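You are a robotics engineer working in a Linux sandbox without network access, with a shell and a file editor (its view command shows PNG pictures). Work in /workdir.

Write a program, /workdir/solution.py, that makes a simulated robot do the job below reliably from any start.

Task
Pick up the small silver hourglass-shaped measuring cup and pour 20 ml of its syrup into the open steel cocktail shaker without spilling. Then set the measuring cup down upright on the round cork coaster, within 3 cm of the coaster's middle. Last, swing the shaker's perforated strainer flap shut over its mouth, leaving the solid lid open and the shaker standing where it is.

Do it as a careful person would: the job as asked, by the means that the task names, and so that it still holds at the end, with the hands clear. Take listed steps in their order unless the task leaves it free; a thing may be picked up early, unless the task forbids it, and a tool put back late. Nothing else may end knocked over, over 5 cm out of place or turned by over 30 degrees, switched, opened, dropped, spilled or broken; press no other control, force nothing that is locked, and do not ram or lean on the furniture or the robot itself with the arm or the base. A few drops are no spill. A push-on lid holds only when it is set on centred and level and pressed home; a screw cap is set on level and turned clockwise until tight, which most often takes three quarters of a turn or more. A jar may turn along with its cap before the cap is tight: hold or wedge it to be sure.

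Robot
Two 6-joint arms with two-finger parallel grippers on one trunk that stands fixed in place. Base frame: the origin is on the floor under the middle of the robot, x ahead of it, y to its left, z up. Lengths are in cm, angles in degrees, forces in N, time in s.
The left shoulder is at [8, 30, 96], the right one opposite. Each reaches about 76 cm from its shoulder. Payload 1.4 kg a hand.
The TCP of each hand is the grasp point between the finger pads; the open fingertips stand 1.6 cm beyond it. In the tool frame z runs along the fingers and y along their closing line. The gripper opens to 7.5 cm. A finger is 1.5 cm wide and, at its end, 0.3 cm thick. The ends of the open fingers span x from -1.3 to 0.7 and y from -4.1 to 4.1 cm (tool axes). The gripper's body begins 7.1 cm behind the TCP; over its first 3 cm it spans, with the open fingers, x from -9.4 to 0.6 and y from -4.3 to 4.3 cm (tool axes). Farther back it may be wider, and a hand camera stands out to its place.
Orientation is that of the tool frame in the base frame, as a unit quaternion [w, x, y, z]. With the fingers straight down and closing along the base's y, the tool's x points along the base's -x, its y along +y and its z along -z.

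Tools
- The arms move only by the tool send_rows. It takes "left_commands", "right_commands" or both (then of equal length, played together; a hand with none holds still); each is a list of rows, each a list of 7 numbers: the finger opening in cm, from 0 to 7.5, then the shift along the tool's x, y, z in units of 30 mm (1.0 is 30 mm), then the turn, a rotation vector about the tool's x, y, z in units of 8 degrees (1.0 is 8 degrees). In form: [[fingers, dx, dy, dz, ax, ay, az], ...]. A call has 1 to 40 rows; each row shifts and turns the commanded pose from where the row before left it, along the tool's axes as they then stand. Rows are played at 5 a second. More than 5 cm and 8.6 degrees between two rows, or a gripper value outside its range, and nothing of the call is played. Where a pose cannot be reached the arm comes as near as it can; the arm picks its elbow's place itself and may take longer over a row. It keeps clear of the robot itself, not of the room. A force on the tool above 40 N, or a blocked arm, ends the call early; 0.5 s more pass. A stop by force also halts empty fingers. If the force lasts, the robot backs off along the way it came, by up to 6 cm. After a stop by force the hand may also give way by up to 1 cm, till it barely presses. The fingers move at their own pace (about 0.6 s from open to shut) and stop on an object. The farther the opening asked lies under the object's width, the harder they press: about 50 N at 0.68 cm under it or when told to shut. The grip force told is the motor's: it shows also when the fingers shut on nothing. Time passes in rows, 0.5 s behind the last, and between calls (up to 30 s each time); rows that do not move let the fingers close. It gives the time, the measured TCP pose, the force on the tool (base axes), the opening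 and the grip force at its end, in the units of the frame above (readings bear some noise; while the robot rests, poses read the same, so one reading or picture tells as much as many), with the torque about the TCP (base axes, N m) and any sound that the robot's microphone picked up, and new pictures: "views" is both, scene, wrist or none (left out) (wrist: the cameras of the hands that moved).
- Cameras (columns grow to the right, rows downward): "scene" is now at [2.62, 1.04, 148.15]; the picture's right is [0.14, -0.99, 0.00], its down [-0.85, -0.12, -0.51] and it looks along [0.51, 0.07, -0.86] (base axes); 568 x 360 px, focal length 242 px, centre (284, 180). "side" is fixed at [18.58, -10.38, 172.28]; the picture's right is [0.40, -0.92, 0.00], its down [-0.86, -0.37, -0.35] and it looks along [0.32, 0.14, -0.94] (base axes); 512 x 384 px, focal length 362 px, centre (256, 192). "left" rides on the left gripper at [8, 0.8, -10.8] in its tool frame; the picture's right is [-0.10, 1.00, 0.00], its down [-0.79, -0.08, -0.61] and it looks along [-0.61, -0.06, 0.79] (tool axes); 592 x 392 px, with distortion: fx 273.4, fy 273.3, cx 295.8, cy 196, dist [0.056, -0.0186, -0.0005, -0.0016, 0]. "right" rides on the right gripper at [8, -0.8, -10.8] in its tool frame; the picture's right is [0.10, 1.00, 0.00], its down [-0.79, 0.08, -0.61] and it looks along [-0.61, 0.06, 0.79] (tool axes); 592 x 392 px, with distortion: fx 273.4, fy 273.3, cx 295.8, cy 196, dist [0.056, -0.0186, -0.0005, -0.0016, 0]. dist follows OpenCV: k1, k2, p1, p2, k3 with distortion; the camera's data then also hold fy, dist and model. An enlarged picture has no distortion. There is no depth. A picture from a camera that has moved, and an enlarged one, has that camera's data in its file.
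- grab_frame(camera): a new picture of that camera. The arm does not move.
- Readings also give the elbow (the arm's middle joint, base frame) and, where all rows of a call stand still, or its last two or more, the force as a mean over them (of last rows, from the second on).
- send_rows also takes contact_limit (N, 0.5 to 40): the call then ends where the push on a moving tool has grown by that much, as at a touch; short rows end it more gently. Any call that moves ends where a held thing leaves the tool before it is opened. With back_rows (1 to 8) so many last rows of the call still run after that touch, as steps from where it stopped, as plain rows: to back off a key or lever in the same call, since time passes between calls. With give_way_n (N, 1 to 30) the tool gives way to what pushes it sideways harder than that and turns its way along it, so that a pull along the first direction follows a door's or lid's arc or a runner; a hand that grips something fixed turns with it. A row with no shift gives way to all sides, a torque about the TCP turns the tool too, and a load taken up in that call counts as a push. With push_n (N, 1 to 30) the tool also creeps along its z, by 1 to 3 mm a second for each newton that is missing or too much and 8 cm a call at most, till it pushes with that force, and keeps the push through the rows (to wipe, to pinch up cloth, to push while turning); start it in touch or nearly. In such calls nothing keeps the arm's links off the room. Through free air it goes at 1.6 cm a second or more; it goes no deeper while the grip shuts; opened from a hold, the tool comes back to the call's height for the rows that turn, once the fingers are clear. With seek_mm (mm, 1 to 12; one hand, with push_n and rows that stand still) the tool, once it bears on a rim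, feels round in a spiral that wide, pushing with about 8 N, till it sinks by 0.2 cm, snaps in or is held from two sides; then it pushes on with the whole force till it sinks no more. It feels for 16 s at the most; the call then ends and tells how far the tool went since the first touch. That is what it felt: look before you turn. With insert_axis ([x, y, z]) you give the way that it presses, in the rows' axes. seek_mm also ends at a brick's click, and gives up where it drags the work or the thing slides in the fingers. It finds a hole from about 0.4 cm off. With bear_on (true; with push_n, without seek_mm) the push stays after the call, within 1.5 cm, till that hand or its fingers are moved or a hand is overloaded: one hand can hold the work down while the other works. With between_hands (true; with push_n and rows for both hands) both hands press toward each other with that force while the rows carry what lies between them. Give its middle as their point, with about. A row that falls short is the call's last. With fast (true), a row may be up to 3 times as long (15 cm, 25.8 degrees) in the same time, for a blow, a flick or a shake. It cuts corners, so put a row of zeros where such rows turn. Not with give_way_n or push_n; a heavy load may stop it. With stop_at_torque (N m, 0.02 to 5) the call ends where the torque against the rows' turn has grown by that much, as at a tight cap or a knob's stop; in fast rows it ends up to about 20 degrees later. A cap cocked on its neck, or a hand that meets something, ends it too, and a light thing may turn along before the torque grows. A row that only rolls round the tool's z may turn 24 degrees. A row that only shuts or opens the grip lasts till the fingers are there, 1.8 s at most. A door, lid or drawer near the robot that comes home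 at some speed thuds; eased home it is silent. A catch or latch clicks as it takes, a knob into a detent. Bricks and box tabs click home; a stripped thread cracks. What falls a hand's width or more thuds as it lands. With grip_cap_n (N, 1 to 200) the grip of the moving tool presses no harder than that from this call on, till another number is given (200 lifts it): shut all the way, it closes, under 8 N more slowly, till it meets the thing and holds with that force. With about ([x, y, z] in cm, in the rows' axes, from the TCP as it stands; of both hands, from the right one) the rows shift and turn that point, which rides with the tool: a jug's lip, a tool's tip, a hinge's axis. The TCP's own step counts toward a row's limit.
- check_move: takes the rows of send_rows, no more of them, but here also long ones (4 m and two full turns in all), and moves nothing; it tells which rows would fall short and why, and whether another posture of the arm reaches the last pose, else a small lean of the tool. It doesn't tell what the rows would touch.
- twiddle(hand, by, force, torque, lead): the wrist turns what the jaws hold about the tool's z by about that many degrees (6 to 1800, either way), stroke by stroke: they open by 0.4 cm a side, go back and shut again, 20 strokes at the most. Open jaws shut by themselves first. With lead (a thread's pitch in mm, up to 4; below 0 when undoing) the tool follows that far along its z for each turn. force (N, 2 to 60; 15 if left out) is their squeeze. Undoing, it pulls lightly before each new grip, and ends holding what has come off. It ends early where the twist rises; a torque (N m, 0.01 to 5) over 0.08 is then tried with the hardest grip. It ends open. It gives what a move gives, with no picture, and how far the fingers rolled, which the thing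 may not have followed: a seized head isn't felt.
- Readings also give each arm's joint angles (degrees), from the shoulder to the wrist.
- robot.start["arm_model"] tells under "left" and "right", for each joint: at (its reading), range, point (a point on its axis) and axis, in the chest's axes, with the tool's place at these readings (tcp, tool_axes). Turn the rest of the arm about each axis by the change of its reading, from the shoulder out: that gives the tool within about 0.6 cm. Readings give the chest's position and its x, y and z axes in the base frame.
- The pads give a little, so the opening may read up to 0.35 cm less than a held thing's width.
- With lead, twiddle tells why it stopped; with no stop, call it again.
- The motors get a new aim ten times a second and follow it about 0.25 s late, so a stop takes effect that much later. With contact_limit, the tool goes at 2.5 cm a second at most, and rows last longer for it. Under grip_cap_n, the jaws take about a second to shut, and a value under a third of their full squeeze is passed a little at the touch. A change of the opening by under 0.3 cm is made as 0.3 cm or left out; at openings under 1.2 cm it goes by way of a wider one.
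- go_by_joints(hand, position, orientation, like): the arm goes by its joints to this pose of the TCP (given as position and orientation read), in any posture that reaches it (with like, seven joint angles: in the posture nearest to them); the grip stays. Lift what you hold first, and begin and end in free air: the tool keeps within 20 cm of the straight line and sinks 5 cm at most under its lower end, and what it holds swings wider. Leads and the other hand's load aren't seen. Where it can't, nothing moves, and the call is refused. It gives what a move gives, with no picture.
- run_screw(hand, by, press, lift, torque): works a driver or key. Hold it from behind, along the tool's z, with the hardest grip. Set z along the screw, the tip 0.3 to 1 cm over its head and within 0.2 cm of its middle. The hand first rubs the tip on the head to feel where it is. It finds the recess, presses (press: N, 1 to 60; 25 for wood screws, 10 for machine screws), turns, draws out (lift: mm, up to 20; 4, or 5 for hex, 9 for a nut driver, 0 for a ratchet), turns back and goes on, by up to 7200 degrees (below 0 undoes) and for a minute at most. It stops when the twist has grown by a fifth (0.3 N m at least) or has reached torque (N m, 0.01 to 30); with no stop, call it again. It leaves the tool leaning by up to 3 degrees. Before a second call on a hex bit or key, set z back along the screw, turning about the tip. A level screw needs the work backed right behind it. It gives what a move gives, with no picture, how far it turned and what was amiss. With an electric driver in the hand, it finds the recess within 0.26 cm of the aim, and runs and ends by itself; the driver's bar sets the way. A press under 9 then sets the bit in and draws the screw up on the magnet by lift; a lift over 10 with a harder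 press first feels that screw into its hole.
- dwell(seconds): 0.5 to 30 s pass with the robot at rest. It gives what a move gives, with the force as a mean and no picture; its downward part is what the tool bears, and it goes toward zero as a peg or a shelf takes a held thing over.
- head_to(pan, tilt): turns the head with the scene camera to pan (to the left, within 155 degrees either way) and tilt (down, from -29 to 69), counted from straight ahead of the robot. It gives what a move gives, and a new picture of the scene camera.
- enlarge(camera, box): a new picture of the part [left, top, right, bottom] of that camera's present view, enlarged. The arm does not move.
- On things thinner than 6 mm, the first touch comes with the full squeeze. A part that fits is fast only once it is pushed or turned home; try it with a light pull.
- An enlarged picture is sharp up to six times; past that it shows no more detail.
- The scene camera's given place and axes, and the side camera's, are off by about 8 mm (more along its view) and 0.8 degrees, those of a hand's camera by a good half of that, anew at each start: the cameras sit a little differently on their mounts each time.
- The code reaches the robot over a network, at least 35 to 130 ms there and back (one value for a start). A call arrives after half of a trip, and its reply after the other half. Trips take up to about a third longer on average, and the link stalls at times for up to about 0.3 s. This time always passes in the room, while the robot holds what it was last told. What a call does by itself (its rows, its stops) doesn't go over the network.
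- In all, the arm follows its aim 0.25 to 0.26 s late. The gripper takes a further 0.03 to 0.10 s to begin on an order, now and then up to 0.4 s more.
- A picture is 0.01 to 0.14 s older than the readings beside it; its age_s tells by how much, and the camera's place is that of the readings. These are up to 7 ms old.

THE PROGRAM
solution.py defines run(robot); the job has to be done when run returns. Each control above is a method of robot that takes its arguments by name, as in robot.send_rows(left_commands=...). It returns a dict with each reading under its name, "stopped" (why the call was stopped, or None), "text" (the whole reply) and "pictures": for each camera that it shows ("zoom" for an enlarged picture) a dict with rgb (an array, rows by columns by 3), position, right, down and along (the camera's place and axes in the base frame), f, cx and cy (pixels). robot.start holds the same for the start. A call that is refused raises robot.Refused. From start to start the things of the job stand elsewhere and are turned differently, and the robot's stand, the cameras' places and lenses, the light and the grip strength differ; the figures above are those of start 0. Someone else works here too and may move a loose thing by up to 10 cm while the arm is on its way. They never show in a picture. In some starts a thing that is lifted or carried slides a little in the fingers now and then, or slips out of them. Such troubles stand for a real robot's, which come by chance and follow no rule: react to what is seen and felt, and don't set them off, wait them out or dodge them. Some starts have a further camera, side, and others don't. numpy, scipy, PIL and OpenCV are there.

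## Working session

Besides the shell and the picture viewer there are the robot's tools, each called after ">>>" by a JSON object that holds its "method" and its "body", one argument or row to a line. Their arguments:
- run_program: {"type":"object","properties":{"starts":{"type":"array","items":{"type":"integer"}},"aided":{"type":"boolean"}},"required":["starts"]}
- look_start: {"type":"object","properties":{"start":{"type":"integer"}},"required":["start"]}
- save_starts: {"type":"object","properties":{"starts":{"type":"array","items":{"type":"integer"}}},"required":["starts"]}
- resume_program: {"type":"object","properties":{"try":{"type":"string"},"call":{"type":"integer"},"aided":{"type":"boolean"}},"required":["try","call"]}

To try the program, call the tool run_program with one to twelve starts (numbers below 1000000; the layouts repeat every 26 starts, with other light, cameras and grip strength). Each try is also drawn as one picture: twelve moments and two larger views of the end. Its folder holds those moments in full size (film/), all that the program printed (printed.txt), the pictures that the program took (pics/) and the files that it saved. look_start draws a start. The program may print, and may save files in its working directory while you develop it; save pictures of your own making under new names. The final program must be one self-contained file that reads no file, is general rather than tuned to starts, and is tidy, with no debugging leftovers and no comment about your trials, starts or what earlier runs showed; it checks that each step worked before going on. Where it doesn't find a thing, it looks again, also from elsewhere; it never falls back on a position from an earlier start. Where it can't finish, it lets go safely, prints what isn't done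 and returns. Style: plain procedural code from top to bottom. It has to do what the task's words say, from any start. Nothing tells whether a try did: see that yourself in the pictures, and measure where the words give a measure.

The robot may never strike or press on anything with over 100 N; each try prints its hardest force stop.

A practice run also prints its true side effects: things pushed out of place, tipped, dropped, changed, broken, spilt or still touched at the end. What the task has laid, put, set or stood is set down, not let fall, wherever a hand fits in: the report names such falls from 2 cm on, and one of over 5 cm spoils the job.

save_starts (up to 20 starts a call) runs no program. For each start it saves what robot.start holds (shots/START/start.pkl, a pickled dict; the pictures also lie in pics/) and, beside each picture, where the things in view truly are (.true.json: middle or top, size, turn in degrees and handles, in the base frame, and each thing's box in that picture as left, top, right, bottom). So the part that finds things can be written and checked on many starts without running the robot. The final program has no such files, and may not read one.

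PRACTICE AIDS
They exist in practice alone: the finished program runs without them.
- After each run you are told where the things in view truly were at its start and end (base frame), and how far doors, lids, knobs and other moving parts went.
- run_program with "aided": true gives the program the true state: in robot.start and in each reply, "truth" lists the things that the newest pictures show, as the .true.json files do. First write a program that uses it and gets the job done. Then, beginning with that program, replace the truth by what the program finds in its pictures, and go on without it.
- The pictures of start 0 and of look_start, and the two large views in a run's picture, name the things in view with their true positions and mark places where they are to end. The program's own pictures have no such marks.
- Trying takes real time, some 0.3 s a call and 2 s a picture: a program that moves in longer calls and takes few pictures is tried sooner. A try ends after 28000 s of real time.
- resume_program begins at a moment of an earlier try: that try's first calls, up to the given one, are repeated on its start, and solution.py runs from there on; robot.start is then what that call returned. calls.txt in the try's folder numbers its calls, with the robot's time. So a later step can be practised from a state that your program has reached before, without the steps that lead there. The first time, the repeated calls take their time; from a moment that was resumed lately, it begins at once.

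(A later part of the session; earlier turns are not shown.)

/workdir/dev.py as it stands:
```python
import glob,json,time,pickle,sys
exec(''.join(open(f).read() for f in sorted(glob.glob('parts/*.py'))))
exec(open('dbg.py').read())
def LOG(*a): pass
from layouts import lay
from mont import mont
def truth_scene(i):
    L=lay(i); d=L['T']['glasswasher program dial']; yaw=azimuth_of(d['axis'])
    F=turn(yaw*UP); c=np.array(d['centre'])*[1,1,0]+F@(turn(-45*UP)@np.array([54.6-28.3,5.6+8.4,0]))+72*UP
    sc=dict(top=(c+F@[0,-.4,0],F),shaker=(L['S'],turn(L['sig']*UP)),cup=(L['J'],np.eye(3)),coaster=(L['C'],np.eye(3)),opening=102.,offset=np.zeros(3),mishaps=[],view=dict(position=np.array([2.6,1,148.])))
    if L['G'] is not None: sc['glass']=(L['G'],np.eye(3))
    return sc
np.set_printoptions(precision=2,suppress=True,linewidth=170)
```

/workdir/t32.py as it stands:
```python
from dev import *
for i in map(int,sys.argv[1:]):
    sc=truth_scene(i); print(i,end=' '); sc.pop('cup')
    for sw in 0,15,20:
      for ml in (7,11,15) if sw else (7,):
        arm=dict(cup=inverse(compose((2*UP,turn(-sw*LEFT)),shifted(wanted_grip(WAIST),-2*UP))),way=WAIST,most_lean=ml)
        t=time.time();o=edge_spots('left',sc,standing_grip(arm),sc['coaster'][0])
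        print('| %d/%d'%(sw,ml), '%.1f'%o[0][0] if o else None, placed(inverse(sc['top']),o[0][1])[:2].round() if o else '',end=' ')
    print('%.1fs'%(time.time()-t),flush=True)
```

```bash
cd /workdir; export OMP_NUM_THREADS=1; nproc; (python3 t32.py 0 1 2 3 4 5 6 > o1.txt & python3 t32.py 7 8 9 10 11 12 13 > o2.txt & python3 t32.py 14 15 16 17 18 19 > o3.txt & python3 t32.py 20 21 22 23 24 25 > o4.txt; wait); cat o1.txt o2.txt o3.txt o4.txt
```

```text
1
0 | 0/7 2.0 [ 0. 18.] | 15/7 2.7 [ 4. 18.] | 15/11 2.3 [ 4. 18.] | 15/15 2.2 [ 4. 18.] | 20/7 4.6 [ 7. 18.] | 20/11 3.1 [ 4. 18.] | 20/15 2.5 [ 4. 18.] 3.7s
1 | 0/7 1.5 [ 0. 18.] | 15/7 2.3 [ 4. 18.] | 15/11 1.8 [ 4. 18.] | 15/15 1.7 [ 4. 18.] | 20/7 6.4 [ 7. 18.] | 20/11 2.6 [ 4. 18.] | 20/15 2.0 [ 4. 18.] 3.4s
2 | 0/7 0.7 [-4. 18.] | 15/7 1.5 [ 0. 18.] | 15/11 1.1 [ 0. 18.] | 15/15 1.0 [ 0. 18.] | 20/7 6.0 [ 0. 18.] | 20/11 2.0 [ 0. 18.] | 20/15 1.2 [ 0. 18.] 3.6s
3 | 0/7 1.6 [-21.  -7.] | 15/7 4.1 [-4. 18.] | 15/11 2.8 [-7. 18.] | 15/15 2.6 [-7. 18.] | 20/7 6.0 [18. 18.] | 20/11 5.1 [-4. 18.] | 20/15 3.3 [-7. 18.] 3.5s
4 | 0/7 2.0 [ 0. 18.] | 15/7 3.8 [ 0. 18.] | 15/11 2.4 [ 0. 18.] | 15/15 2.2 [ 0. 18.] | 20/7 7.5 [ 0. 18.] | 20/11 4.8 [ 0. 18.] | 20/15 2.9 [-4. 18.] 3.7s
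5 | 0/7 3.5 [-21.  18.] | 15/7 5.7 [18. 18.] | 15/11 5.3 [18. 18.] | 15/15 5.2 [18. 18.] | 20/7 7.0 [18. 18.] | 20/11 6.1 [18. 18.] | 20/15 5.5 [18. 18.] 3.0s
6 | 0/7 2.2 [ 0. 18.] | 15/7 None  | 15/11 3.6 [ 0. 18.] | 15/15 3.1 [-4. 18.] | 20/7 None  | 20/11 None  | 20/15 4.5 [ 0. 18.] 1.6s
7 | 0/7 2.8 [-7. 18.] | 15/7 5.0 [ 0. 18.] | 15/11 3.4 [-4. 18.] | 15/15 3.3 [-4. 18.] | 20/7 8.6 [18. 18.] | 20/11 6.0 [-4. 18.] | 20/15 3.8 [-4. 18.] 3.5s
8 | 0/7 1.7 [-4. 18.] | 15/7 2.4 [ 7. 18.] | 15/11 1.9 [ 4. 18.] | 15/15 1.9 [ 4. 18.] | 20/7 3.6 [10. 18.] | 20/11 2.7 [ 7. 18.] | 20/15 2.1 [ 4. 18.] 3.8s
9 | 0/7 1.9 [ 0. 18.] | 15/7 2.7 [ 4. 18.] | 15/11 2.2 [ 4. 18.] | 15/15 2.1 [ 4. 18.] | 20/7 4.5 [ 7. 18.] | 20/11 3.1 [ 4. 18.] | 20/15 2.4 [ 4. 18.] 3.8s
10 | 0/7 1.5 [-7. 18.] | 15/7 3.4 [ 0. 18.] | 15/11 2.1 [-4. 18.] | 15/15 1.9 [ 0. 18.] | 20/7 7.2 [ 0. 18.] | 20/11 4.5 [ 0. 18.] | 20/15 2.5 [-4. 18.] 3.9s
11 | 0/7 1.6 [ 4. 18.] | 15/7 2.3 [ 7. 18.] | 15/11 1.9 [ 4. 18.] | 15/15 1.8 [ 4. 18.] | 20/7 3.7 [ 7. 18.] | 20/11 2.6 [ 7. 18.] | 20/15 2.0 [ 4. 18.] 3.7s
12 | 0/7 2.1 [ 0. 18.] | 15/7 4.0 [ 0. 18.] | 15/11 2.7 [ 0. 18.] | 15/15 2.5 [ 0. 18.] | 20/7 7.8 [ 0. 18.] | 20/11 5.1 [ 0. 18.] | 20/15 3.2 [-4. 18.] 2.9s
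13 | 0/7 1.1 [-7. 18.] | 15/7 3.3 [-4. 18.] | 15/11 1.9 [-7. 18.] | 15/15 1.7 [-7. 18.] | 20/7 5.3 [18. 18.] | 20/11 4.3 [-4. 18.] | 20/15 2.4 [-7. 18.] 1.5s
14 | 0/7 1.2 [ 7. 18.] | 15/7 2.0 [ 4. 18.] | 15/11 1.5 [ 4. 18.] | 15/15 1.4 [ 4. 18.] | 20/7 3.5 [10. 18.] | 20/11 2.3 [ 7. 18.] | 20/15 1.7 [ 7. 18.] 3.7s
15 | 0/7 1.6 [-7. 18.] | 15/7 2.3 [-4. 18.] | 15/11 1.9 [-4. 18.] | 15/15 1.8 [-4. 18.] | 20/7 3.9 [ 0. 18.] | 20/11 2.7 [ 0. 18.] | 20/15 2.1 [-4. 18.] 3.2s
16 | 0/7 1.2 [ 0. 18.] | 15/7 1.9 [ 4. 18.] | 15/11 1.5 [ 0. 18.] | 15/15 1.4 [ 0. 18.] | 20/7 3.5 [ 4. 18.] | 20/11 2.3 [ 4. 18.] | 20/15 1.7 [ 4. 18.] 3.7s
17 | 0/7 1.8 [-7. 18.] | 15/7 2.5 [ 0. 18.] | 15/11 2.1 [ 0. 18.] | 15/15 2.0 [ 0. 18.] | 20/7 4.1 [ 4. 18.] | 20/11 2.9 [ 0. 18.] | 20/15 2.3 [ 0. 18.] 3.6s
18 | 0/7 2.5 [-21. -10.] | 15/7 10.3 [-4. 18.] | 15/11 7.2 [-21. -10.] | 15/15 5.6 [-21. -10.] | 20/7 287.2 [18. 18.] | 20/11 10.3 [-4. 18.] | 20/15 8.9 [-10.  18.] 3.6s
19 | 0/7 1.6 [-21.  -7.] | 15/7 3.2 [ 0. 18.] | 15/11 2.8 [ 0. 18.] | 15/15 2.6 [-7. 18.] | 20/7 4.9 [ 4. 18.] | 20/11 3.6 [ 0. 18.] | 20/15 3.0 [ 0. 18.] 3.7s
20 | 0/7 1.4 [ 7. 18.] | 15/7 2.1 [ 4. 18.] | 15/11 1.6 [ 4. 18.] | 15/15 1.6 [ 4. 18.] | 20/7 3.7 [14. 18.] | 20/11 2.5 [ 7. 18.] | 20/15 1.8 [ 7. 18.] 3.5s
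21 | 0/7 2.5 [-21.  -4.] | 15/7 20.1 [-11.  18.] | 15/11 7.3 [-21.  -4.] | 15/15 5.7 [-21.  -4.] | 20/7 22.9 [18. 18.] | 20/11 22.9 [18. 18.] | 20/15 9.2 [-14.  17.] 3.3s
22 | 0/7 2.4 [ 0. 18.] | 15/7 4.3 [ 0. 18.] | 15/11 3.0 [-4. 18.] | 15/15 2.8 [ 0. 18.] | 20/7 8.1 [ 0. 18.] | 20/11 5.4 [ 0. 18.] | 20/15 3.4 [-4. 18.] 3.6s
23 | 0/7 1.7 [ 7. 18.] | 15/7 2.5 [ 4. 18.] | 15/11 2.0 [ 4. 18.] | 15/15 1.9 [ 4. 18.] | 20/7 3.9 [14. 18.] | 20/11 2.8 [ 7. 18.] | 20/15 2.2 [ 7. 18.] 3.7s
24 | 0/7 1.6 [ 3. 18.] | 15/7 2.3 [ 7. 18.] | 15/11 1.8 [ 7. 18.] | 15/15 1.8 [ 7. 18.] | 20/7 4.1 [14. 17.] | 20/11 2.7 [ 7. 18.] | 20/15 2.0 [ 7. 18.] 3.9s
25 | 0/7 1.8 [ 0. 18.] | 15/7 2.6 [ 4. 18.] | 15/11 2.1 [ 4. 18.] | 15/15 2.0 [ 4. 18.] | 20/7 4.3 [ 7. 18.] | 20/11 2.9 [ 4. 18.] | 20/15 2.3 [ 4. 18.] 2.5s
```

>>> {"method": "run_program", "body": {
  "starts": [2,8,18,5,4,7,10,12,14,17,20,22],
  "aided": true
}}

```text
start 2: the program ran to its end; ended at 362 s after 285 calls; force stops 0; side effects: none; picture: runs/026_start2/film.png
truly, at the start (base frame, cm): jigger middle [33.4, -5.1, 76.4], turned 42.0 degrees; left cocktail shaker middle [65.0, -4.3, 79.9], turned 174.0 degrees; coaster middle [45.1, 2.0, 72.3], turned -18.0 degrees; left cocktail shaker strainer middle [61.1, -5.5, 92.5], turned to 102.0 degrees (shut 0.0, open 104.0); shot glass middle [53.1, 25.1, 75.0], turned 45.0 degrees; glasswasher start button middle [50.9, -29.7, 64.1], slid to -0.0 (shut 0.0, open 0.2); glasswasher program dial middle [31.9, -12.0, 64.7], turned to 0.0 degrees (shut 0.0, open 240.0); left cocktail shaker lid middle [69.2, -6.9, 91.9], turned to 102.1 degrees (shut 0.0, open 104.0)
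truly, at the end (base frame, cm): jigger middle [45.1, 2.6, 77.0], turned 40.0 degrees; left cocktail shaker middle [65.0, -4.3, 79.9], turned 174.0 degrees; coaster middle [45.1, 2.0, 72.3], turned -18.0 degrees; left cocktail shaker strainer middle [65.6, -2.5, 87.5], turned to -0.0 degrees (shut 0.0, open 104.0); shot glass middle [53.1, 25.1, 75.0], turned 45.0 degrees; glasswasher start button middle [50.9, -29.7, 64.1], slid to -0.0 (shut 0.0, open 0.2); glasswasher program dial middle [31.9, -12.0, 64.7], turned to 0.0 degrees (shut 0.0, open 240.0); glasswasher power button middle [25.4, -4.3, 64.1], slid to -0.0 (shut 0.0, open 0.2)
truly, parts that move: left cocktail shaker strainer turns from 0 (shut) to 104 (open) degrees: 102 at the start, -0 to 102.2 on the way, -0 at the end; glasswasher start button slides from 0 (shut) to 2 (open) mm: -0 at the start, -0 to -0 on the way, -0 at the end; glasswasher program dial turns from 0 (shut) to 240 (open) degrees: 0 at the start, 0 to 0 on the way, 0 at the end; left cocktail shaker lid turns from 0 (shut) to 104 (open) degrees: 102.1 at the start, 102.1 to 103.6 on the way, 103.6 at the end; glasswasher door turns from 0 (shut) to 88 (open) degrees: -0 at the start, -0 to -0 on the way, -0 at the end; machine isolator switch turns from 0 (shut) to 90 (open) degrees: 90 at the start, 90 to 90 on the way, 90 at the end; glasswasher power button slides from 0 (shut) to 2 (open) mm: -0 at the start, -0 to -0 on the way, -0 at the end
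Trouble: the fingers haven't closed on the cup as they should
Done.
real 1270 s

start 8: the program ran to its end; ended at 501 s after 397 calls; force stops 0; side effects: none; picture: runs/026_start8/film.png
truly, at the start (base frame, cm): jigger middle [35.1, 5.2, 76.4], turned -62.0 degrees; left cocktail shaker middle [70.6, 6.9, 79.9], turned 1.0 degrees; coaster middle [56.3, -13.7, 72.3], turned 112.0 degrees; left cocktail shaker strainer middle [74.3, 8.5, 92.5], turned to 102.0 degrees (shut 0.0, open 104.0); glasswasher start button middle [50.9, -29.7, 64.1], slid to -0.0 (shut 0.0, open 0.2); shot glass middle [64.6, 29.3, 75.0], turned 45.0 degrees; glasswasher program dial middle [31.9, -12.0, 64.7], turned to 0.0 degrees (shut 0.0, open 240.0); left cocktail shaker lid middle [66.1, 8.9, 91.9], turned to 102.1 degrees (shut 0.0, open 104.0)
truly, at the end (base frame, cm): jigger middle [57.2, -14.0, 77.0], turned -23.0 degrees; left cocktail shaker middle [70.6, 6.9, 79.9], turned 1.0 degrees; coaster middle [56.3, -13.7, 72.3], turned 112.0 degrees; left cocktail shaker strainer middle [70.2, 5.0, 87.5], turned to -0.0 degrees (shut 0.0, open 104.0); glasswasher program dial middle [31.9, -12.0, 64.7], turned to 0.0 degrees (shut 0.0, open 240.0); glasswasher start button middle [50.9, -29.7, 64.1], slid to -0.0 (shut 0.0, open 0.2); shot glass middle [64.6, 29.3, 75.0], turned 45.0 degrees; glasswasher power button middle [25.4, -4.3, 64.1], slid to -0.0 (shut 0.0, open 0.2); left cocktail shaker lid middle [66.0, 9.0, 91.8], turned to 104.0 degrees (shut 0.0, open 104.0)
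truly, parts that move: left cocktail shaker strainer turns from 0 (shut) to 104 (open) degrees: 102 at the start, -0 to 102.3 on the way, -0 at the end; glasswasher start button slides from 0 (shut) to 2 (open) mm: -0 at the start, -0 to -0 on the way, -0 at the end; glasswasher program dial turns from 0 (shut) to 240 (open) degrees: 0 at the start, 0 to 0 on the way, 0 at the end; left cocktail shaker lid turns from 0 (shut) to 104 (open) degrees: 102.1 at the start, 102.1 to 104 on the way, 104 at the end; glasswasher door turns from 0 (shut) to 88 (open) degrees: -0 at the start, -0 to -0 on the way, -0 at the end; machine isolator switch turns from 0 (shut) to 90 (open) degrees: 90 at the start, 90 to 90 on the way, 90 at the end; glasswasher power button slides from 0 (shut) to 2 (open) mm: -0 at the start, -0 to -0 on the way, -0 at the end
Trouble: the left arm didn't get through: it fell short
Trouble: the cup slides toward the fingertips
Done.
real 1644 s

start 18: the program ran to its end; ended at 293 s after 193 calls; force stops 0; side effects: none; picture: runs/026_start18/film.png
truly, at the start (base frame, cm): jigger middle [27.9, 3.5, 76.4], turned 124.0 degrees; left cocktail shaker middle [46.5, -4.7, 79.9], turned -112.0 degrees; coaster middle [57.4, -17.0, 72.3], turned -79.0 degrees; left cocktail shaker strainer middle [46.5, -8.7, 92.5], turned to 102.0 degrees (shut 0.0, open 104.0); shot glass middle [47.5, 19.2, 75.0], turned 45.0 degrees; glasswasher start button middle [47.4, -26.2, 64.1], slid to -0.0 (shut 0.0, open 0.2); left cocktail shaker lid middle [50.1, -1.3, 91.9], turned to 102.1 degrees (shut 0.0, open 104.0); glasswasher program dial middle [28.3, -8.4, 64.7], turned to 0.0 degrees (shut 0.0, open 240.0)
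truly, at the end (base frame, cm): jigger middle [58.1, -16.2, 77.0], turned -134.0 degrees; left cocktail shaker middle [46.5, -4.7, 79.9], turned -112.0 degrees; coaster middle [57.4, -17.0, 72.3], turned -79.0 degrees; left cocktail shaker strainer middle [44.8, -3.6, 87.5], turned to -0.0 degrees (shut 0.0, open 104.0); shot glass middle [47.5, 19.2, 75.0], turned 45.0 degrees; glasswasher start button middle [47.4, -26.2, 64.1], slid to -0.0 (shut 0.0, open 0.2); left cocktail shaker lid middle [50.1, -1.3, 91.8], turned to 103.0 degrees (shut 0.0, open 104.0); glasswasher program dial middle [28.3, -8.4, 64.7], turned to 0.0 degrees (shut 0.0, open 240.0)
truly, parts that move: left cocktail shaker strainer turns from 0 (shut) to 104 (open) degrees: 102 at the start, -0 to 102.1 on the way, -0 at the end; glasswasher start button slides from 0 (shut) to 2 (open) mm: -0 at the start, -0 to -0 on the way, -0 at the end; left cocktail shaker lid turns from 0 (shut) to 104 (open) degrees: 102.1 at the start, 102.1 to 103 on the way, 103 at the end; glasswasher program dial turns from 0 (shut) to 240 (open) degrees: 0 at the start, 0 to 0 on the way, 0 at the end; glasswasher power button slides from 0 (shut) to 2 (open) mm: -0 at the start, -0 to -0 on the way, -0 at the end; glasswasher door turns from 0 (shut) to 88 (open) degrees: -0 at the start, -0 to -0 on the way, -0 at the end; machine isolator switch turns from 0 (shut) to 90 (open) degrees: 90 at the start, 90 to 90 on the way, 90 at the end
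Done.
real 1096 s

start 5: the program ran to its end; ended at 378 s after 330 calls; force stops 0; side effects: none; picture: runs/026_start5/film.png
truly, at the start (base frame, cm): jigger middle [34.0, 0.9, 76.4], turned 172.0 degrees; left cocktail shaker middle [44.9, 16.2, 79.9], turned -31.0 degrees; coaster middle [54.2, -11.2, 72.3], turned -50.0 degrees; left cocktail shaker strainer middle [48.9, 15.6, 92.5], turned to 102.0 degrees (shut 0.0, open 104.0); left cocktail shaker lid middle [42.2, 20.3, 91.9], turned to 102.1 degrees (shut 0.0, open 104.0); shot glass middle [51.8, 23.5, 75.0], turned 45.0 degrees; glasswasher start button middle [50.9, -22.6, 64.1], slid to -0.0 (shut 0.0, open 0.2); glasswasher program dial middle [31.9, -4.9, 64.7], turned to 0.0 degrees (shut 0.0, open 240.0)
truly, at the end (base frame, cm): jigger middle [54.1, -10.9, 77.0], turned 129.0 degrees; left cocktail shaker middle [44.9, 16.2, 79.9], turned -31.0 degrees; coaster middle [54.2, -11.2, 72.3], turned -50.0 degrees; left cocktail shaker strainer middle [43.6, 14.8, 87.5], turned to -0.0 degrees (shut 0.0, open 104.0); left cocktail shaker lid middle [42.2, 20.4, 91.8], turned to 103.1 degrees (shut 0.0, open 104.0); shot glass middle [51.8, 23.5, 75.0], turned 45.0 degrees; glasswasher start button middle [50.9, -22.6, 64.1], slid to -0.0 (shut 0.0, open 0.2); glasswasher program dial middle [31.9, -4.9, 64.7], turned to 0.0 degrees (shut 0.0, open 240.0); glasswasher power button middle [25.4, 2.8, 64.1], slid to -0.0 (shut 0.0, open 0.2)
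truly, parts that move: left cocktail shaker strainer turns from 0 (shut) to 104 (open) degrees: 102 at the start, -0 to 102.1 on the way, -0 at the end; left cocktail shaker lid turns from 0 (shut) to 104 (open) degrees: 102.1 at the start, 102.1 to 103.1 on the way, 103.1 at the end; glasswasher start button slides from 0 (shut) to 2 (open) mm: -0 at the start, -0 to -0 on the way, -0 at the end; glasswasher program dial turns from 0 (shut) to 240 (open) degrees: 0 at the start, 0 to 0 on the way, 0 at the end; glasswasher door turns from 0 (shut) to 88 (open) degrees: -0 at the start, -0 to -0 on the way, -0 at the end; machine isolator switch turns from 0 (shut) to 90 (open) degrees: 90 at the start, 90 to 90 on the way, 90 at the end; glasswasher power button slides from 0 (shut) to 2 (open) mm: -0 at the start, -0 to -0 on the way, -0 at the end
Done.
real 1281 s

start 4: the program ran to its end; ended at 350 s after 279 calls; force stops 0; side effects: shot glass tipped; shot glass was pushed out of place; picture: runs/026_start4/film.png
truly, at the start (base frame, cm): jigger middle [46.3, 3.0, 76.4], turned -164.0 degrees; left cocktail shaker middle [65.3, 7.3, 79.9], turned -169.0 degrees; coaster middle [56.1, -9.6, 72.3], turned -107.0 degrees; left cocktail shaker strainer middle [61.9, 5.1, 92.5], turned to 102.0 degrees (shut 0.0, open 104.0); shot glass middle [50.6, 27.6, 75.0], turned 45.0 degrees; glasswasher start button middle [47.4, -26.2, 64.1], slid to -0.0 (shut 0.0, open 0.2); glasswasher program dial middle [28.3, -8.4, 64.7], turned to 0.0 degrees (shut 0.0, open 240.0); left cocktail shaker lid middle [70.0, 6.0, 91.9], turned to 102.1 degrees (shut 0.0, open 104.0)
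truly, at the end (base frame, cm): jigger middle [56.8, -8.4, 77.0], turned -139.0 degrees; left cocktail shaker middle [65.4, 7.3, 79.9], turned -171.0 degrees; coaster middle [56.2, -9.6, 72.3], turned -107.0 degrees; left cocktail shaker strainer middle [65.5, 9.3, 87.5], turned to -0.0 degrees (shut 0.0, open 104.0); shot glass middle [50.4, 28.4, 74.1], turned 19.0 degrees; glasswasher start button middle [47.4, -26.2, 64.1], slid to -0.0 (shut 0.0, open 0.2); glasswasher program dial middle [28.3, -8.4, 64.7], turned to 0.0 degrees (shut 0.0, open 240.0)
truly, parts that move: left cocktail shaker strainer turns from 0 (shut) to 104 (open) degrees: 102 at the start, -0 to 102.1 on the way, -0 at the end; glasswasher start button slides from 0 (shut) to 2 (open) mm: -0 at the start, -0 to -0 on the way, -0 at the end; glasswasher program dial turns from 0 (shut) to 240 (open) degrees: 0 at the start, 0 to 0 on the way, 0 at the end; left cocktail shaker lid turns from 0 (shut) to 104 (open) degrees: 102.1 at the start, 102.1 to 103.3 on the way, 103.3 at the end; glasswasher door turns from 0 (shut) to 88 (open) degrees: -0 at the start, -0 to -0 on the way, -0 at the end; machine isolator switch turns from 0 (shut) to 90 (open) degrees: 90 at the start, 90 to 90 on the way, 90 at the end
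Trouble: the glass has been moved
Done.
real 1205 s

start 7: the program ran to its end; ended at 360 s after 286 calls; force stops 0; side effects: none; picture: runs/026_start7/film.png
truly, at the start (base frame, cm): jigger middle [30.4, -1.6, 76.4], turned 173.0 degrees; left cocktail shaker middle [47.1, 2.6, 79.9], turned -51.0 degrees; coaster middle [52.8, -15.6, 72.3], turned 24.0 degrees; left cocktail shaker strainer middle [50.6, 0.7, 92.5], turned to 102.0 degrees (shut 0.0, open 104.0); shot glass middle [50.6, 22.3, 75.0], turned 45.0 degrees; left cocktail shaker lid middle [46.0, 7.4, 91.9], turned to 102.1 degrees (shut 0.0, open 104.0); glasswasher start button middle [47.4, -26.2, 64.1], slid to -0.0 (shut 0.0, open 0.2); glasswasher program dial middle [28.3, -8.4, 64.7], turned to 0.0 degrees (shut 0.0, open 240.0)
truly, at the end (base frame, cm): jigger middle [53.1, -16.5, 77.0], turned -127.0 degrees; left cocktail shaker middle [47.1, 2.6, 79.9], turned -51.0 degrees; coaster middle [52.8, -15.6, 72.3], turned 24.0 degrees; left cocktail shaker strainer middle [45.4, 1.7, 87.5], turned to -0.0 degrees (shut 0.0, open 104.0); left cocktail shaker lid middle [46.0, 7.5, 91.8], turned to 103.3 degrees (shut 0.0, open 104.0); shot glass middle [50.6, 22.3, 75.0], turned 45.0 degrees; glasswasher start button middle [47.4, -26.2, 64.1], slid to -0.0 (shut 0.0, open 0.2); glasswasher program dial middle [28.3, -8.4, 64.7], turned to 0.0 degrees (shut 0.0, open 240.0)
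truly, parts that move: left cocktail shaker strainer turns from 0 (shut) to 104 (open) degrees: 102 at the start, -0 to 102.2 on the way, -0 at the end; left cocktail shaker lid turns from 0 (shut) to 104 (open) degrees: 102.1 at the start, 102.1 to 103.3 on the way, 103.3 at the end; glasswasher start button slides from 0 (shut) to 2 (open) mm: -0 at the start, -0 to -0 on the way, -0 at the end; glasswasher program dial turns from 0 (shut) to 240 (open) degrees: 0 at the start, 0 to 0 on the way, 0 at the end; glasswasher door turns from 0 (shut) to 88 (open) degrees: -0 at the start, -0 to -0 on the way, -0 at the end; machine isolator switch turns from 0 (shut) to 90 (open) degrees: 90 at the start, 90 to 90 on the way, 90 at the end
Done.
real 1322 s

start 10: the program ran to its end; ended at 264 s after 195 calls; force stops 0; side effects: none; picture: runs/026_start10/film.png
truly, at the start (base frame, cm): jigger middle [42.1, 11.1, 76.4], turned -106.0 degrees; left cocktail shaker middle [61.3, 15.3, 79.9], turned -160.0 degrees; coaster middle [36.3, -4.2, 72.3], turned -96.0 degrees; left cocktail shaker strainer middle [58.3, 12.6, 92.5], turned to 102.0 degrees (shut 0.0, open 104.0); shot glass middle [50.3, 27.9, 75.0], turned 45.0 degrees; glasswasher start button middle [47.4, -26.2, 64.1], slid to -0.0 (shut 0.0, open 0.2); left cocktail shaker lid middle [66.2, 14.7, 91.9], turned to 102.1 degrees (shut 0.0, open 104.0); glasswasher program dial middle [28.3, -8.4, 64.7], turned to 0.0 degrees (shut 0.0, open 240.0)
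truly, at the end (base frame, cm): jigger middle [36.4, -3.3, 77.0], turned -125.0 degrees; left cocktail shaker middle [61.3, 15.3, 79.9], turned -160.0 degrees; coaster middle [36.4, -4.2, 72.3], turned -97.0 degrees; left cocktail shaker strainer middle [61.0, 17.2, 87.5], turned to -0.0 degrees (shut 0.0, open 104.0); shot glass middle [50.3, 27.9, 75.0], turned 45.0 degrees; glasswasher start button middle [47.4, -26.2, 64.1], slid to -0.0 (shut 0.0, open 0.2); glasswasher program dial middle [28.3, -8.4, 64.7], turned to 0.0 degrees (shut 0.0, open 240.0); left cocktail shaker lid middle [66.3, 14.7, 91.8], turned to 103.3 degrees (shut 0.0, open 104.0)
truly, parts that move: left cocktail shaker strainer turns from 0 (shut) to 104 (open) degrees: 102 at the start, -0 to 102.2 on the way, -0 at the end; glasswasher start button slides from 0 (shut) to 2 (open) mm: -0 at the start, -0 to -0 on the way, -0 at the end; left cocktail shaker lid turns from 0 (shut) to 104 (open) degrees: 102.1 at the start, 102.1 to 103.3 on the way, 103.3 at the end; glasswasher program dial turns from 0 (shut) to 240 (open) degrees: 0 at the start, 0 to 0 on the way, 0 at the end; glasswasher door turns from 0 (shut) to 88 (open) degrees: -0 at the start, -0 to -0 on the way, -0 at the end; machine isolator switch turns from 0 (shut) to 90 (open) degrees: 90 at the start, 90 to 90 on the way, 90 at the end
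Done.
real 961 s

start 12: the program ran to its end; ended at 347 s after 271 calls; force stops 0; side effects: none; picture: runs/026_start12/film.png
truly, at the start (base frame, cm): jigger middle [40.5, 4.6, 76.4], turned 168.0 degrees; left cocktail shaker middle [56.2, 10.9, 79.9], turned -111.0 degrees; coaster middle [52.0, -15.8, 72.3], turned 77.0 degrees; left cocktail shaker strainer middle [56.2, 6.9, 92.5], turned to 102.0 degrees (shut 0.0, open 104.0); shot glass middle [51.0, 27.2, 75.0], turned 45.0 degrees; left cocktail shaker lid middle [59.7, 14.3, 91.9], turned to 102.1 degrees (shut 0.0, open 104.0); glasswasher start button middle [47.4, -26.2, 64.1], slid to -0.0 (shut 0.0, open 0.2); glasswasher program dial middle [28.3, -8.4, 64.7], turned to 0.0 degrees (shut 0.0, open 240.0)
truly, at the end (base frame, cm): jigger middle [52.9, -15.3, 77.0], turned 171.0 degrees; left cocktail shaker middle [56.2, 10.9, 79.9], turned -111.0 degrees; coaster middle [52.1, -15.8, 72.3], turned 77.0 degrees; left cocktail shaker strainer middle [54.5, 12.0, 87.5], turned to -0.0 degrees (shut 0.0, open 104.0); shot glass middle [51.0, 27.2, 75.0], turned 45.0 degrees; left cocktail shaker lid middle [59.9, 14.3, 91.8], turned to 103.4 degrees (shut 0.0, open 104.0); glasswasher start button middle [47.4, -26.2, 64.1], slid to -0.0 (shut 0.0, open 0.2); glasswasher program dial middle [28.3, -8.4, 64.7], turned to 0.0 degrees (shut 0.0, open 240.0)
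truly, parts that move: left cocktail shaker strainer turns from 0 (shut) to 104 (open) degrees: 102 at the start, -0 to 102.2 on the way, -0 at the end; left cocktail shaker lid turns from 0 (shut) to 104 (open) degrees: 102.1 at the start, 102.1 to 103.4 on the way, 103.4 at the end; glasswasher start button slides from 0 (shut) to 2 (open) mm: -0 at the start, -0 to -0 on the way, -0 at the end; glasswasher program dial turns from 0 (shut) to 240 (open) degrees: 0 at the start, 0 to 0 on the way, 0 at the end; glasswasher door turns from 0 (shut) to 88 (open) degrees: -0 at the start, -0 to -0 on the way, -0 at the end; machine isolator switch turns from 0 (shut) to 90 (open) degrees: 90 at the start, 90 to 90 on the way, 90 at the end
Done.
real 1326 s

start 14: the program ran to its end; ended at 347 s after 262 calls; force stops 0; side effects: none; picture: runs/026_start14/film.png
truly, at the start (base frame, cm): jigger middle [39.2, 1.6, 76.4], turned 177.0 degrees; left cocktail shaker middle [64.5, 8.3, 79.9], turned -108.0 degrees; coaster middle [55.1, 0.1, 72.3], turned 142.0 degrees; left cocktail shaker strainer middle [64.8, 4.3, 92.5], turned to 102.0 degrees (shut 0.0, open 104.0); shot glass middle [58.1, 29.8, 75.0], turned 45.0 degrees; glasswasher start button middle [47.4, -26.2, 64.1], slid to -0.0 (shut 0.0, open 0.2); left cocktail shaker lid middle [67.8, 11.9, 91.9], turned to 102.1 degrees (shut 0.0, open 104.0); glasswasher program dial middle [28.3, -8.4, 64.7], turned to 0.0 degrees (shut 0.0, open 240.0)
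truly, at the end (base frame, cm): jigger middle [55.5, 0.2, 77.0], turned 177.0 degrees; left cocktail shaker middle [64.5, 8.3, 79.9], turned -108.0 degrees; coaster middle [55.1, 0.1, 72.3], turned 142.0 degrees; left cocktail shaker strainer middle [62.7, 9.3, 87.5], turned to -0.0 degrees (shut 0.0, open 104.0); shot glass middle [58.1, 29.8, 75.0], turned 45.0 degrees; glasswasher start button middle [47.4, -26.2, 64.1], slid to -0.0 (shut 0.0, open 0.2); glasswasher program dial middle [28.3, -8.4, 64.7], turned to 0.0 degrees (shut 0.0, open 240.0); left cocktail shaker lid middle [67.9, 11.9, 91.9], turned to 102.8 degrees (shut 0.0, open 104.0)
truly, parts that move: left cocktail shaker strainer turns from 0 (shut) to 104 (open) degrees: 102 at the start, -0 to 102.1 on the way, -0 at the end; glasswasher start button slides from 0 (shut) to 2 (open) mm: -0 at the start, -0 to -0 on the way, -0 at the end; left cocktail shaker lid turns from 0 (shut) to 104 (open) degrees: 102.1 at the start, 102.1 to 102.8 on the way, 102.8 at the end; glasswasher program dial turns from 0 (shut) to 240 (open) degrees: 0 at the start, 0 to 0 on the way, 0 at the end; glasswasher door turns from 0 (shut) to 88 (open) degrees: -0 at the start, -0 to -0 on the way, -0 at the end; machine isolator switch turns from 0 (shut) to 90 (open) degrees: 90 at the start, 90 to 90 on the way, 90 at the end
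Done.
real 1115 s

start 17: the program ran to its end; ended at 344 s after 265 calls; force stops 0; side effects: none; picture: runs/026_start17/film.png
truly, at the start (base frame, cm): jigger middle [51.7, 15.1, 76.4], turned 53.0 degrees; left cocktail shaker middle [59.2, 4.4, 79.9], turned -168.0 degrees; coaster middle [50.4, -12.4, 72.3], turned 104.0 degrees; left cocktail shaker strainer middle [55.8, 2.1, 92.5], turned to 102.0 degrees (shut 0.0, open 104.0); shot glass middle [62.1, 33.8, 75.0], turned 45.0 degrees; glasswasher start button middle [50.9, -22.6, 64.1], slid to -0.0 (shut 0.0, open 0.2); glasswasher program dial middle [31.9, -4.9, 64.7], turned to 0.0 degrees (shut 0.0, open 240.0); left cocktail shaker lid middle [63.9, 3.2, 91.9], turned to 102.1 degrees (shut 0.0, open 104.0)
truly, at the end (base frame, cm): jigger middle [50.5, -10.8, 77.0], turned 44.0 degrees; left cocktail shaker middle [59.2, 4.4, 79.9], turned -169.0 degrees; coaster middle [50.4, -12.4, 72.3], turned 104.0 degrees; left cocktail shaker strainer middle [59.3, 6.4, 87.5], turned to -0.0 degrees (shut 0.0, open 104.0); shot glass middle [62.1, 33.8, 75.0], turned 45.0 degrees; glasswasher start button middle [50.9, -22.6, 64.1], slid to -0.0 (shut 0.0, open 0.2); glasswasher program dial middle [31.9, -4.9, 64.7], turned to 0.0 degrees (shut 0.0, open 240.0); glasswasher power button middle [25.4, 2.8, 64.1], slid to -0.0 (shut 0.0, open 0.2)
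truly, parts that move: left cocktail shaker strainer turns from 0 (shut) to 104 (open) degrees: 102 at the start, -0 to 102 on the way, -0 at the end; glasswasher start button slides from 0 (shut) to 2 (open) mm: -0 at the start, -0 to -0 on the way, -0 at the end; glasswasher program dial turns from 0 (shut) to 240 (open) degrees: 0 at the start, 0 to 0 on the way, 0 at the end; left cocktail shaker lid turns from 0 (shut) to 104 (open) degrees: 102.1 at the start, 102.1 to 102.8 on the way, 102.8 at the end; glasswasher door turns from 0 (shut) to 88 (open) degrees: -0 at the start, -0 to -0 on the way, -0 at the end; machine isolator switch turns from 0 (shut) to 90 (open) degrees: 90 at the start, 90 to 90 on the way, 90 at the end; glasswasher power button slides from 0 (shut) to 2 (open) mm: -0 at the start, -0 to -0 on the way, -0 at the end
Done.
real 1198 s

start 20: the program ran to its end; ended at 273 s after 214 calls; force stops 0; side effects: none; picture: runs/026_start20/film.png
truly, at the start (base frame, cm): jigger middle [42.3, 15.4, 76.4], turned 109.0 degrees; left cocktail shaker middle [70.8, 8.7, 79.9], turned 137.0 degrees; coaster middle [50.7, -4.5, 72.3], turned 136.0 degrees; left cocktail shaker strainer middle [67.1, 10.1, 92.5], turned to 102.0 degrees (shut 0.0, open 104.0); glasswasher start button middle [47.4, -26.2, 64.1], slid to -0.0 (shut 0.0, open 0.2); shot glass middle [58.9, 19.3, 75.0], turned 45.0 degrees; glasswasher program dial middle [28.3, -8.4, 64.7], turned to 0.0 degrees (shut 0.0, open 240.0); left cocktail shaker lid middle [72.6, 4.1, 91.9], turned to 102.1 degrees (shut 0.0, open 104.0)
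truly, at the end (base frame, cm): jigger middle [51.2, -4.4, 77.0], turned 115.0 degrees; left cocktail shaker middle [70.8, 8.7, 79.9], turned 137.0 degrees; coaster middle [50.7, -4.5, 72.3], turned 136.0 degrees; left cocktail shaker strainer middle [72.4, 9.8, 87.5], turned to -0.0 degrees (shut 0.0, open 104.0); glasswasher start button middle [47.4, -26.2, 64.1], slid to -0.0 (shut 0.0, open 0.2); shot glass middle [58.9, 19.3, 75.0], turned 45.0 degrees; glasswasher program dial middle [28.3, -8.4, 64.7], turned to 0.0 degrees (shut 0.0, open 240.0)
truly, parts that move: left cocktail shaker strainer turns from 0 (shut) to 104 (open) degrees: 102 at the start, -0 to 102.1 on the way, -0 at the end; glasswasher start button slides from 0 (shut) to 2 (open) mm: -0 at the start, -0 to -0 on the way, -0 at the end; glasswasher program dial turns from 0 (shut) to 240 (open) degrees: 0 at the start, 0 to 0 on the way, 0 at the end; left cocktail shaker lid turns from 0 (shut) to 104 (open) degrees: 102.1 at the start, 102.1 to 103 on the way, 103 at the end; glasswasher door turns from 0 (shut) to 88 (open) degrees: -0 at the start, -0 to -0 on the way, -0 at the end; machine isolator switch turns from 0 (shut) to 90 (open) degrees: 90 at the start, 90 to 90 on the way, 90 at the end
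Done.
real 975 s

start 22: the program ran to its end; ended at 413 s after 312 calls; force stops 0; side effects: none; picture: runs/026_start22/film.png
truly, at the start (base frame, cm): jigger middle [40.2, 6.9, 76.4], turned 119.0 degrees; left cocktail shaker middle [52.0, 0.0, 79.9], turned -20.0 degrees; coaster middle [54.1, -15.5, 72.3], turned -34.0 degrees; left cocktail shaker strainer middle [56.0, 0.1, 92.5], turned to 102.0 degrees (shut 0.0, open 104.0); shot glass middle [51.0, 27.2, 75.0], turned 45.0 degrees; glasswasher start button middle [47.4, -26.2, 64.1], slid to -0.0 (shut 0.0, open 0.2); left cocktail shaker lid middle [48.5, 3.6, 91.9], turned to 102.1 degrees (shut 0.0, open 104.0); glasswasher program dial middle [28.3, -8.4, 64.7], turned to 0.0 degrees (shut 0.0, open 240.0)
truly, at the end (base frame, cm): jigger middle [55.0, -15.6, 77.0], turned 146.0 degrees; left cocktail shaker middle [52.0, 0.0, 79.9], turned -21.0 degrees; coaster middle [54.1, -15.5, 72.3], turned -34.0 degrees; left cocktail shaker strainer middle [50.9, -1.7, 87.5], turned to -0.0 degrees (shut 0.0, open 104.0); shot glass middle [51.0, 27.2, 75.0], turned 45.0 degrees; left cocktail shaker lid middle [48.5, 3.6, 91.8], turned to 102.8 degrees (shut 0.0, open 104.0); glasswasher start button middle [47.4, -26.2, 64.1], slid to -0.0 (shut 0.0, open 0.2); glasswasher program dial middle [28.3, -8.4, 64.7], turned to 0.0 degrees (shut 0.0, open 240.0)
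truly, parts that move: left cocktail shaker strainer turns from 0 (shut) to 104 (open) degrees: 102 at the start, -0 to 102.1 on the way, -0 at the end; glasswasher start button slides from 0 (shut) to 2 (open) mm: -0 at the start, -0 to -0 on the way, -0 at the end; left cocktail shaker lid turns from 0 (shut) to 104 (open) degrees: 102.1 at the start, 102.1 to 102.8 on the way, 102.8 at the end; glasswasher program dial turns from 0 (shut) to 240 (open) degrees: 0 at the start, 0 to 0 on the way, 0 at the end; glasswasher door turns from 0 (shut) to 88 (open) degrees: -0 at the start, -0 to -0 on the way, -0 at the end; machine isolator switch turns from 0 (shut) to 90 (open) degrees: 90 at the start, 90 to 90 on the way, 90 at the end
Done.
real 1302 s
```

```bash
cd /workdir; cat > sm.py <<'E'
import glob,re,sys
for d in sorted(glob.glob('runs/%s_*'%sys.argv[1])):
    L=open(d+'/log.txt').read().split('\n')
    g=lambda k:[l for l in L if l.split()[1:2]==[k]]
    c=[l.split()[2] for l in g('content')]
    try: p='%.1f'%(float(c[0])-float(c[-1]))
    except: p='?'
    gl=[l for l in g('survey') if 'glass' in l and float(l.split()[-1])>.5]
    print(d[5:],'poured',p,c,'carry',[''.join(l.split()[2][0]+l.split()[3]+'/'+l.split()[5]) for l in g('carry')],'push',[l.split()[2][0]+l.split()[3] for l in g('push')],'open',[l.split()[2] for l in g('opening')],'glass',len(gl),'reach',sum('out of reach' in l for l in L),'|',*[l for l in g('TROUBLE')])
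E
python3 sm.py 026; grep -v " rows \|true cup" runs/026_start4/log.txt | awk '$2!="survey" || $3=="glass"' | cut -c1-170 | sed -n 1,75p
```

```text
026_start10 poured 20.2 ['24.62', '4.40'] carry ['r0.86/2.20'] push ['l0.09'] open ['103.00', '0.00'] glass 10 reach 0 |
026_start12 poured 20.9 ['25.25', '4.31'] carry ['r0.48/2.20', 'r1.77/2.20'] push ['l0.09'] open ['101.00', '0'] glass 12 reach 0 |
026_start14 poured 19.3 ['24.72', '5.44'] carry ['r0.70/2.20', 'r1.05/2.20'] push ['r0.09'] open ['101.00', '0.00'] glass 13 reach 0 |
026_start17 poured 19.8 ['24.83', '4.99'] carry ['l0.36/2.20', 'r1.45/2.20'] push ['l0.09'] open ['102.00', '0'] glass 11 reach 0 |
026_start18 poured 19.9 ['24.36', '4.44'] carry ['r0.43/2.20'] push ['r0.09'] open ['102.00', '0'] glass 9 reach 0 |
026_start2 poured 19.9 ['25.95', '25.05', '6.10'] carry ['r0.89/2.20', 'r0.63/2.20'] push ['l0.09'] open ['102.00', '0.00'] glass 13 reach 0 | 108 TROUBLE the fingers haven't closed on the cup as they should
026_start20 poured 20.3 ['25.11', '4.82'] carry ['r1.31/2.20'] push ['l0.09'] open ['103.00', '0.00'] glass 10 reach 0 |
026_start22 poured 20.4 ['25.14', '4.69'] carry ['l0.71/2.20', 'r2.06/2.20'] push ['r0.26', 'r0.03'] open ['102.00', '15.00', '1.00'] glass 14 reach 0 |
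026_start4 poured 18.7 ['25.17', '6.45'] carry ['r0.73/2.20', 'l2.22/2.20'] push ['l0.09'] open ['102.00', '1.00'] glass 8 reach 0 | 165 TROUBLE the glass has been moved
026_start5 poured ? ['25.34', 'None'] carry ['r0.51/2.20', 'l4.89/12.20'] push ['r0.11'] open ['101.00', '0.00'] glass 1 reach 0 |
026_start7 poured 19.9 ['24.92', '5.02'] carry ['l1.02/2.20', 'l2.33/2.20'] push ['r0.09'] open ['102.00', '3.00'] glass 9 reach 2 |
026_start8 poured 21.1 ['24.94', '7.83', '7.58', '3.83'] carry ['l1.73/2.20'] push ['l2.89'] open ['102.00', '1.00'] glass 13 reach 5 | 132 TROUBLE the left arm didn't get through: it fell short 181 TROUBLE the cup slides toward the fingertips
7 survey glass [52.   28.51 72.  ] 0.76
7 calibrate left [ 0.51  3.86 -0.39] [ 1.5  -0.    0.41] 0.55 lean [-3.66 -1.12] #1
7 calibrate right [-2.06  0.27 -2.54] [ 0.38  1.97 -0.32] 0.60 lean [-2.15 -0.37] #2
7 survey glass [52.   28.52 72.  ] 0.74
7 level 7.86 0.68 0.74 lean [-0.22 -0.33] #3
7 level 7.86 0.68 0.82 lean [-0.36 -0.57] #4
7 level 7.93 0.67 0.80 lean [-0.25 -0.54] #5
7 content 25.17 {}
7 edge 0.92 [41.87 16.49 72.  ]
7 carry right 0.73 5 2.20 70 70
7 route 1.00 1 [44.18 -3.97 82.9 ] z[ 0.3   0.81 -0.5 ]
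23 survey glass [52.   28.52 72.  ] 0.71
23 sight cup [-1.27 -0.88  0.54] 0.75 lean [0.32 0.76] #6
32 sight cup [ 0.23  0.76 -0.36] 0.66 lean [-0.35 -0.88] #7
34 sight cup [-0.25 -0.34  0.25] 0.66 lean [ 0.05 -0.66] #8
44 grip [ 5.36 -0.04  2.33] z[-0.87  0.01 -0.5 ] 0.69 lean [ 0.12 -0.  ] #9
48 grip [ 5.28 -0.08  2.38] z[-0.86  0.02 -0.5 ] 0.71 lean [-0.41 -0.41] #10
50 grip [ 5.33 -0.1   2.36] z[-0.86  0.02 -0.5 ] 0.75 lean [ 0.09 -0.19] #11
50 survey glass [50.71 28.05 72.43] 0.72
54 grip [ 5.31 -0.15  2.37] z[-0.86  0.03 -0.5 ] 0.80 lean [-0.26 -0.11] #12
57 grip [ 5.28 -0.15  2.35] z[-0.86  0.03 -0.5 ] 0.78 lean [-0.24 -0.78] #13
67 pressed [1.93 1.35 0.99 0.84 0.44 0.27 0.25 0.24 0.23 0.2 ]
73 route 1.00 3 [ 30. -35.  96.] z[ 0.44  0.37 -0.82]
78 survey glass [50.71 28.05 72.43] 0.74
78 waist left 0.58 -60
78 route 0.78 3 [37.11 23.85 79.93] z[ 0.47 -0.81 -0.34]
83 survey glass [50.71 28.05 72.43] 0.72
83 sight cup [ 0.65  0.3  -1.52] 0.69 lean [ 0.96 -4.22] #14
90 sight cup [-0.06 -0.5  -0.15] 0.78 lean [ 1.15 -2.94] #15
93 sight cup [-0.13 -0.32 -0.01] 0.74 lean [ 1.46 -3.74] #16
104 grip [ 2.43 -0.05  0.92] z[-0.93  0.01 -0.38] 0.66 lean [ 1.35 -1.89] #17
104 route 0.59 4 [63.03 21.39 88.65] z[ 0.87 -0.32 -0.38]
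111 grip [ 2.52 -0.01  0.93] z[-0.92 -0.   -0.38] 0.72 lean [ 0.14 -0.49] #18
111 survey glass [51.18 27.54 70.75] 0.73
111 sight shaker [0.99 0.04 0.45] 0.67 lean [ 0.02 -0.84] #19
111 pour 0.87 [-49.7 -75.   12.   11.   10.    9.    8.    8.    9. ]
111 route 0.47 3 [66.3  12.28 92.94] z[ 0.6  -0.7  -0.39]
118 grip [2.48 0.   0.91] z[-0.93 -0.   -0.38] 0.74 lean [ 1.22 -1.16] #20
121 grip [ 2.45 -0.02  0.97] z[-0.93 -0.   -0.38] 0.68 lean [ -9.03 -15.24] #21
121 sight shaker [-0.8  -0.26  0.06] 0.77 lean [ 0.66 -1.76] #22
126 tilt 18.00 17.74
130 grip [ 2.57 -0.06  0.84] z[-0.93  0.   -0.37] 0.65 lean [-19.52 -31.73] #23
130 sight shaker [-0.05  0.17  0.2 ] 0.73 lean [-0.49  0.25] #24
133 tilt 40 40.47
137 grip [2.57 0.   0.81] z[-0.93  0.   -0.37] 0.70 lean [-28.32 -40.96] #25
137 sight shaker [ 0.28 -0.58 -0.12] 0.74 lean [-0.35 -0.32] #26
142 tilt 60.68 60.68
144 grip [ 2.51 -0.    0.93] z[-0.93 -0.   -0.37] 0.69 lean [-30.52 -43.32] #27
144 sight shaker [-0.06 -0.08 -0.12] 0.75 lean [-0.33 -0.4 ] #28
147 tilt 67.18 67.13
152 grip [2.53 0.01 0.91] z[-0.93 -0.   -0.37] 0.73 lean [-30.26 -44.06] #29
152 tilt 68.68 68.39
158 edge 1.64 [38.91 12.34 71.21]
158 route 0.71 4 [39.07 11.6  80.87] z[ 0.31 -0.85 -0.43]
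165 grip [2.56 0.01 0.74] z[-0.93 -0.   -0.36] 0.65 lean [ 1.33 -4.64] #30
165 survey glass [45.31 13.19 71.21] 0.51
165 TROUBLE the glass has been moved
165 survey glass [45.3  13.18 71.21] 0.50
165 edge 2.35 [51.42 24.58 71.21]
165 route 0.27 4 [51.92 23.82 80.83] z[ 0.59 -0.69 -0.42]
175 grip [2.56 0.02 0.77] z[-0.93 -0.   -0.37] 0.70 lean [ 2.08 -3.28] #31
175 survey glass [34.34 13.91 71.21] 0.25
175 survey glass [44.13 23.27 71.21] 0.18
187 pressed [1.98 1.89 1.78 1.68 1.47 1.39 1.33 1.25]
193 route 1.00 1 [30. 35. 96.] z[ 0.44 -0.37 -0.82]
196 survey glass [55.17 24.78 72.  ] 0.28
196 survey glass [45.   25.69 72.  ] 0.25
196 level 5.48 1.29 0.75 lean [-0.48 -0.43] #32
196 level 5.47 1.28 0.79 lean [-0.65 -0.54] #33
196 level 5.47 1.27 0.79 lean [-0.66 -0.54] #34
196 content 6.45 {'keep': np.float64(5.166045582669174), 'aim': np.float64(5.166045582669174)}
196 carry left 2.22 9 2.20 -50 -20
196 route 1.00 1 [47.64 30.2  82.9 ] z[ 0.56 -0.66 -0.5 ]
202 survey glass [55.19 24.78 72.  ] 0.30
202 survey glass [34.78 15.63 72.  ] 0.23
```

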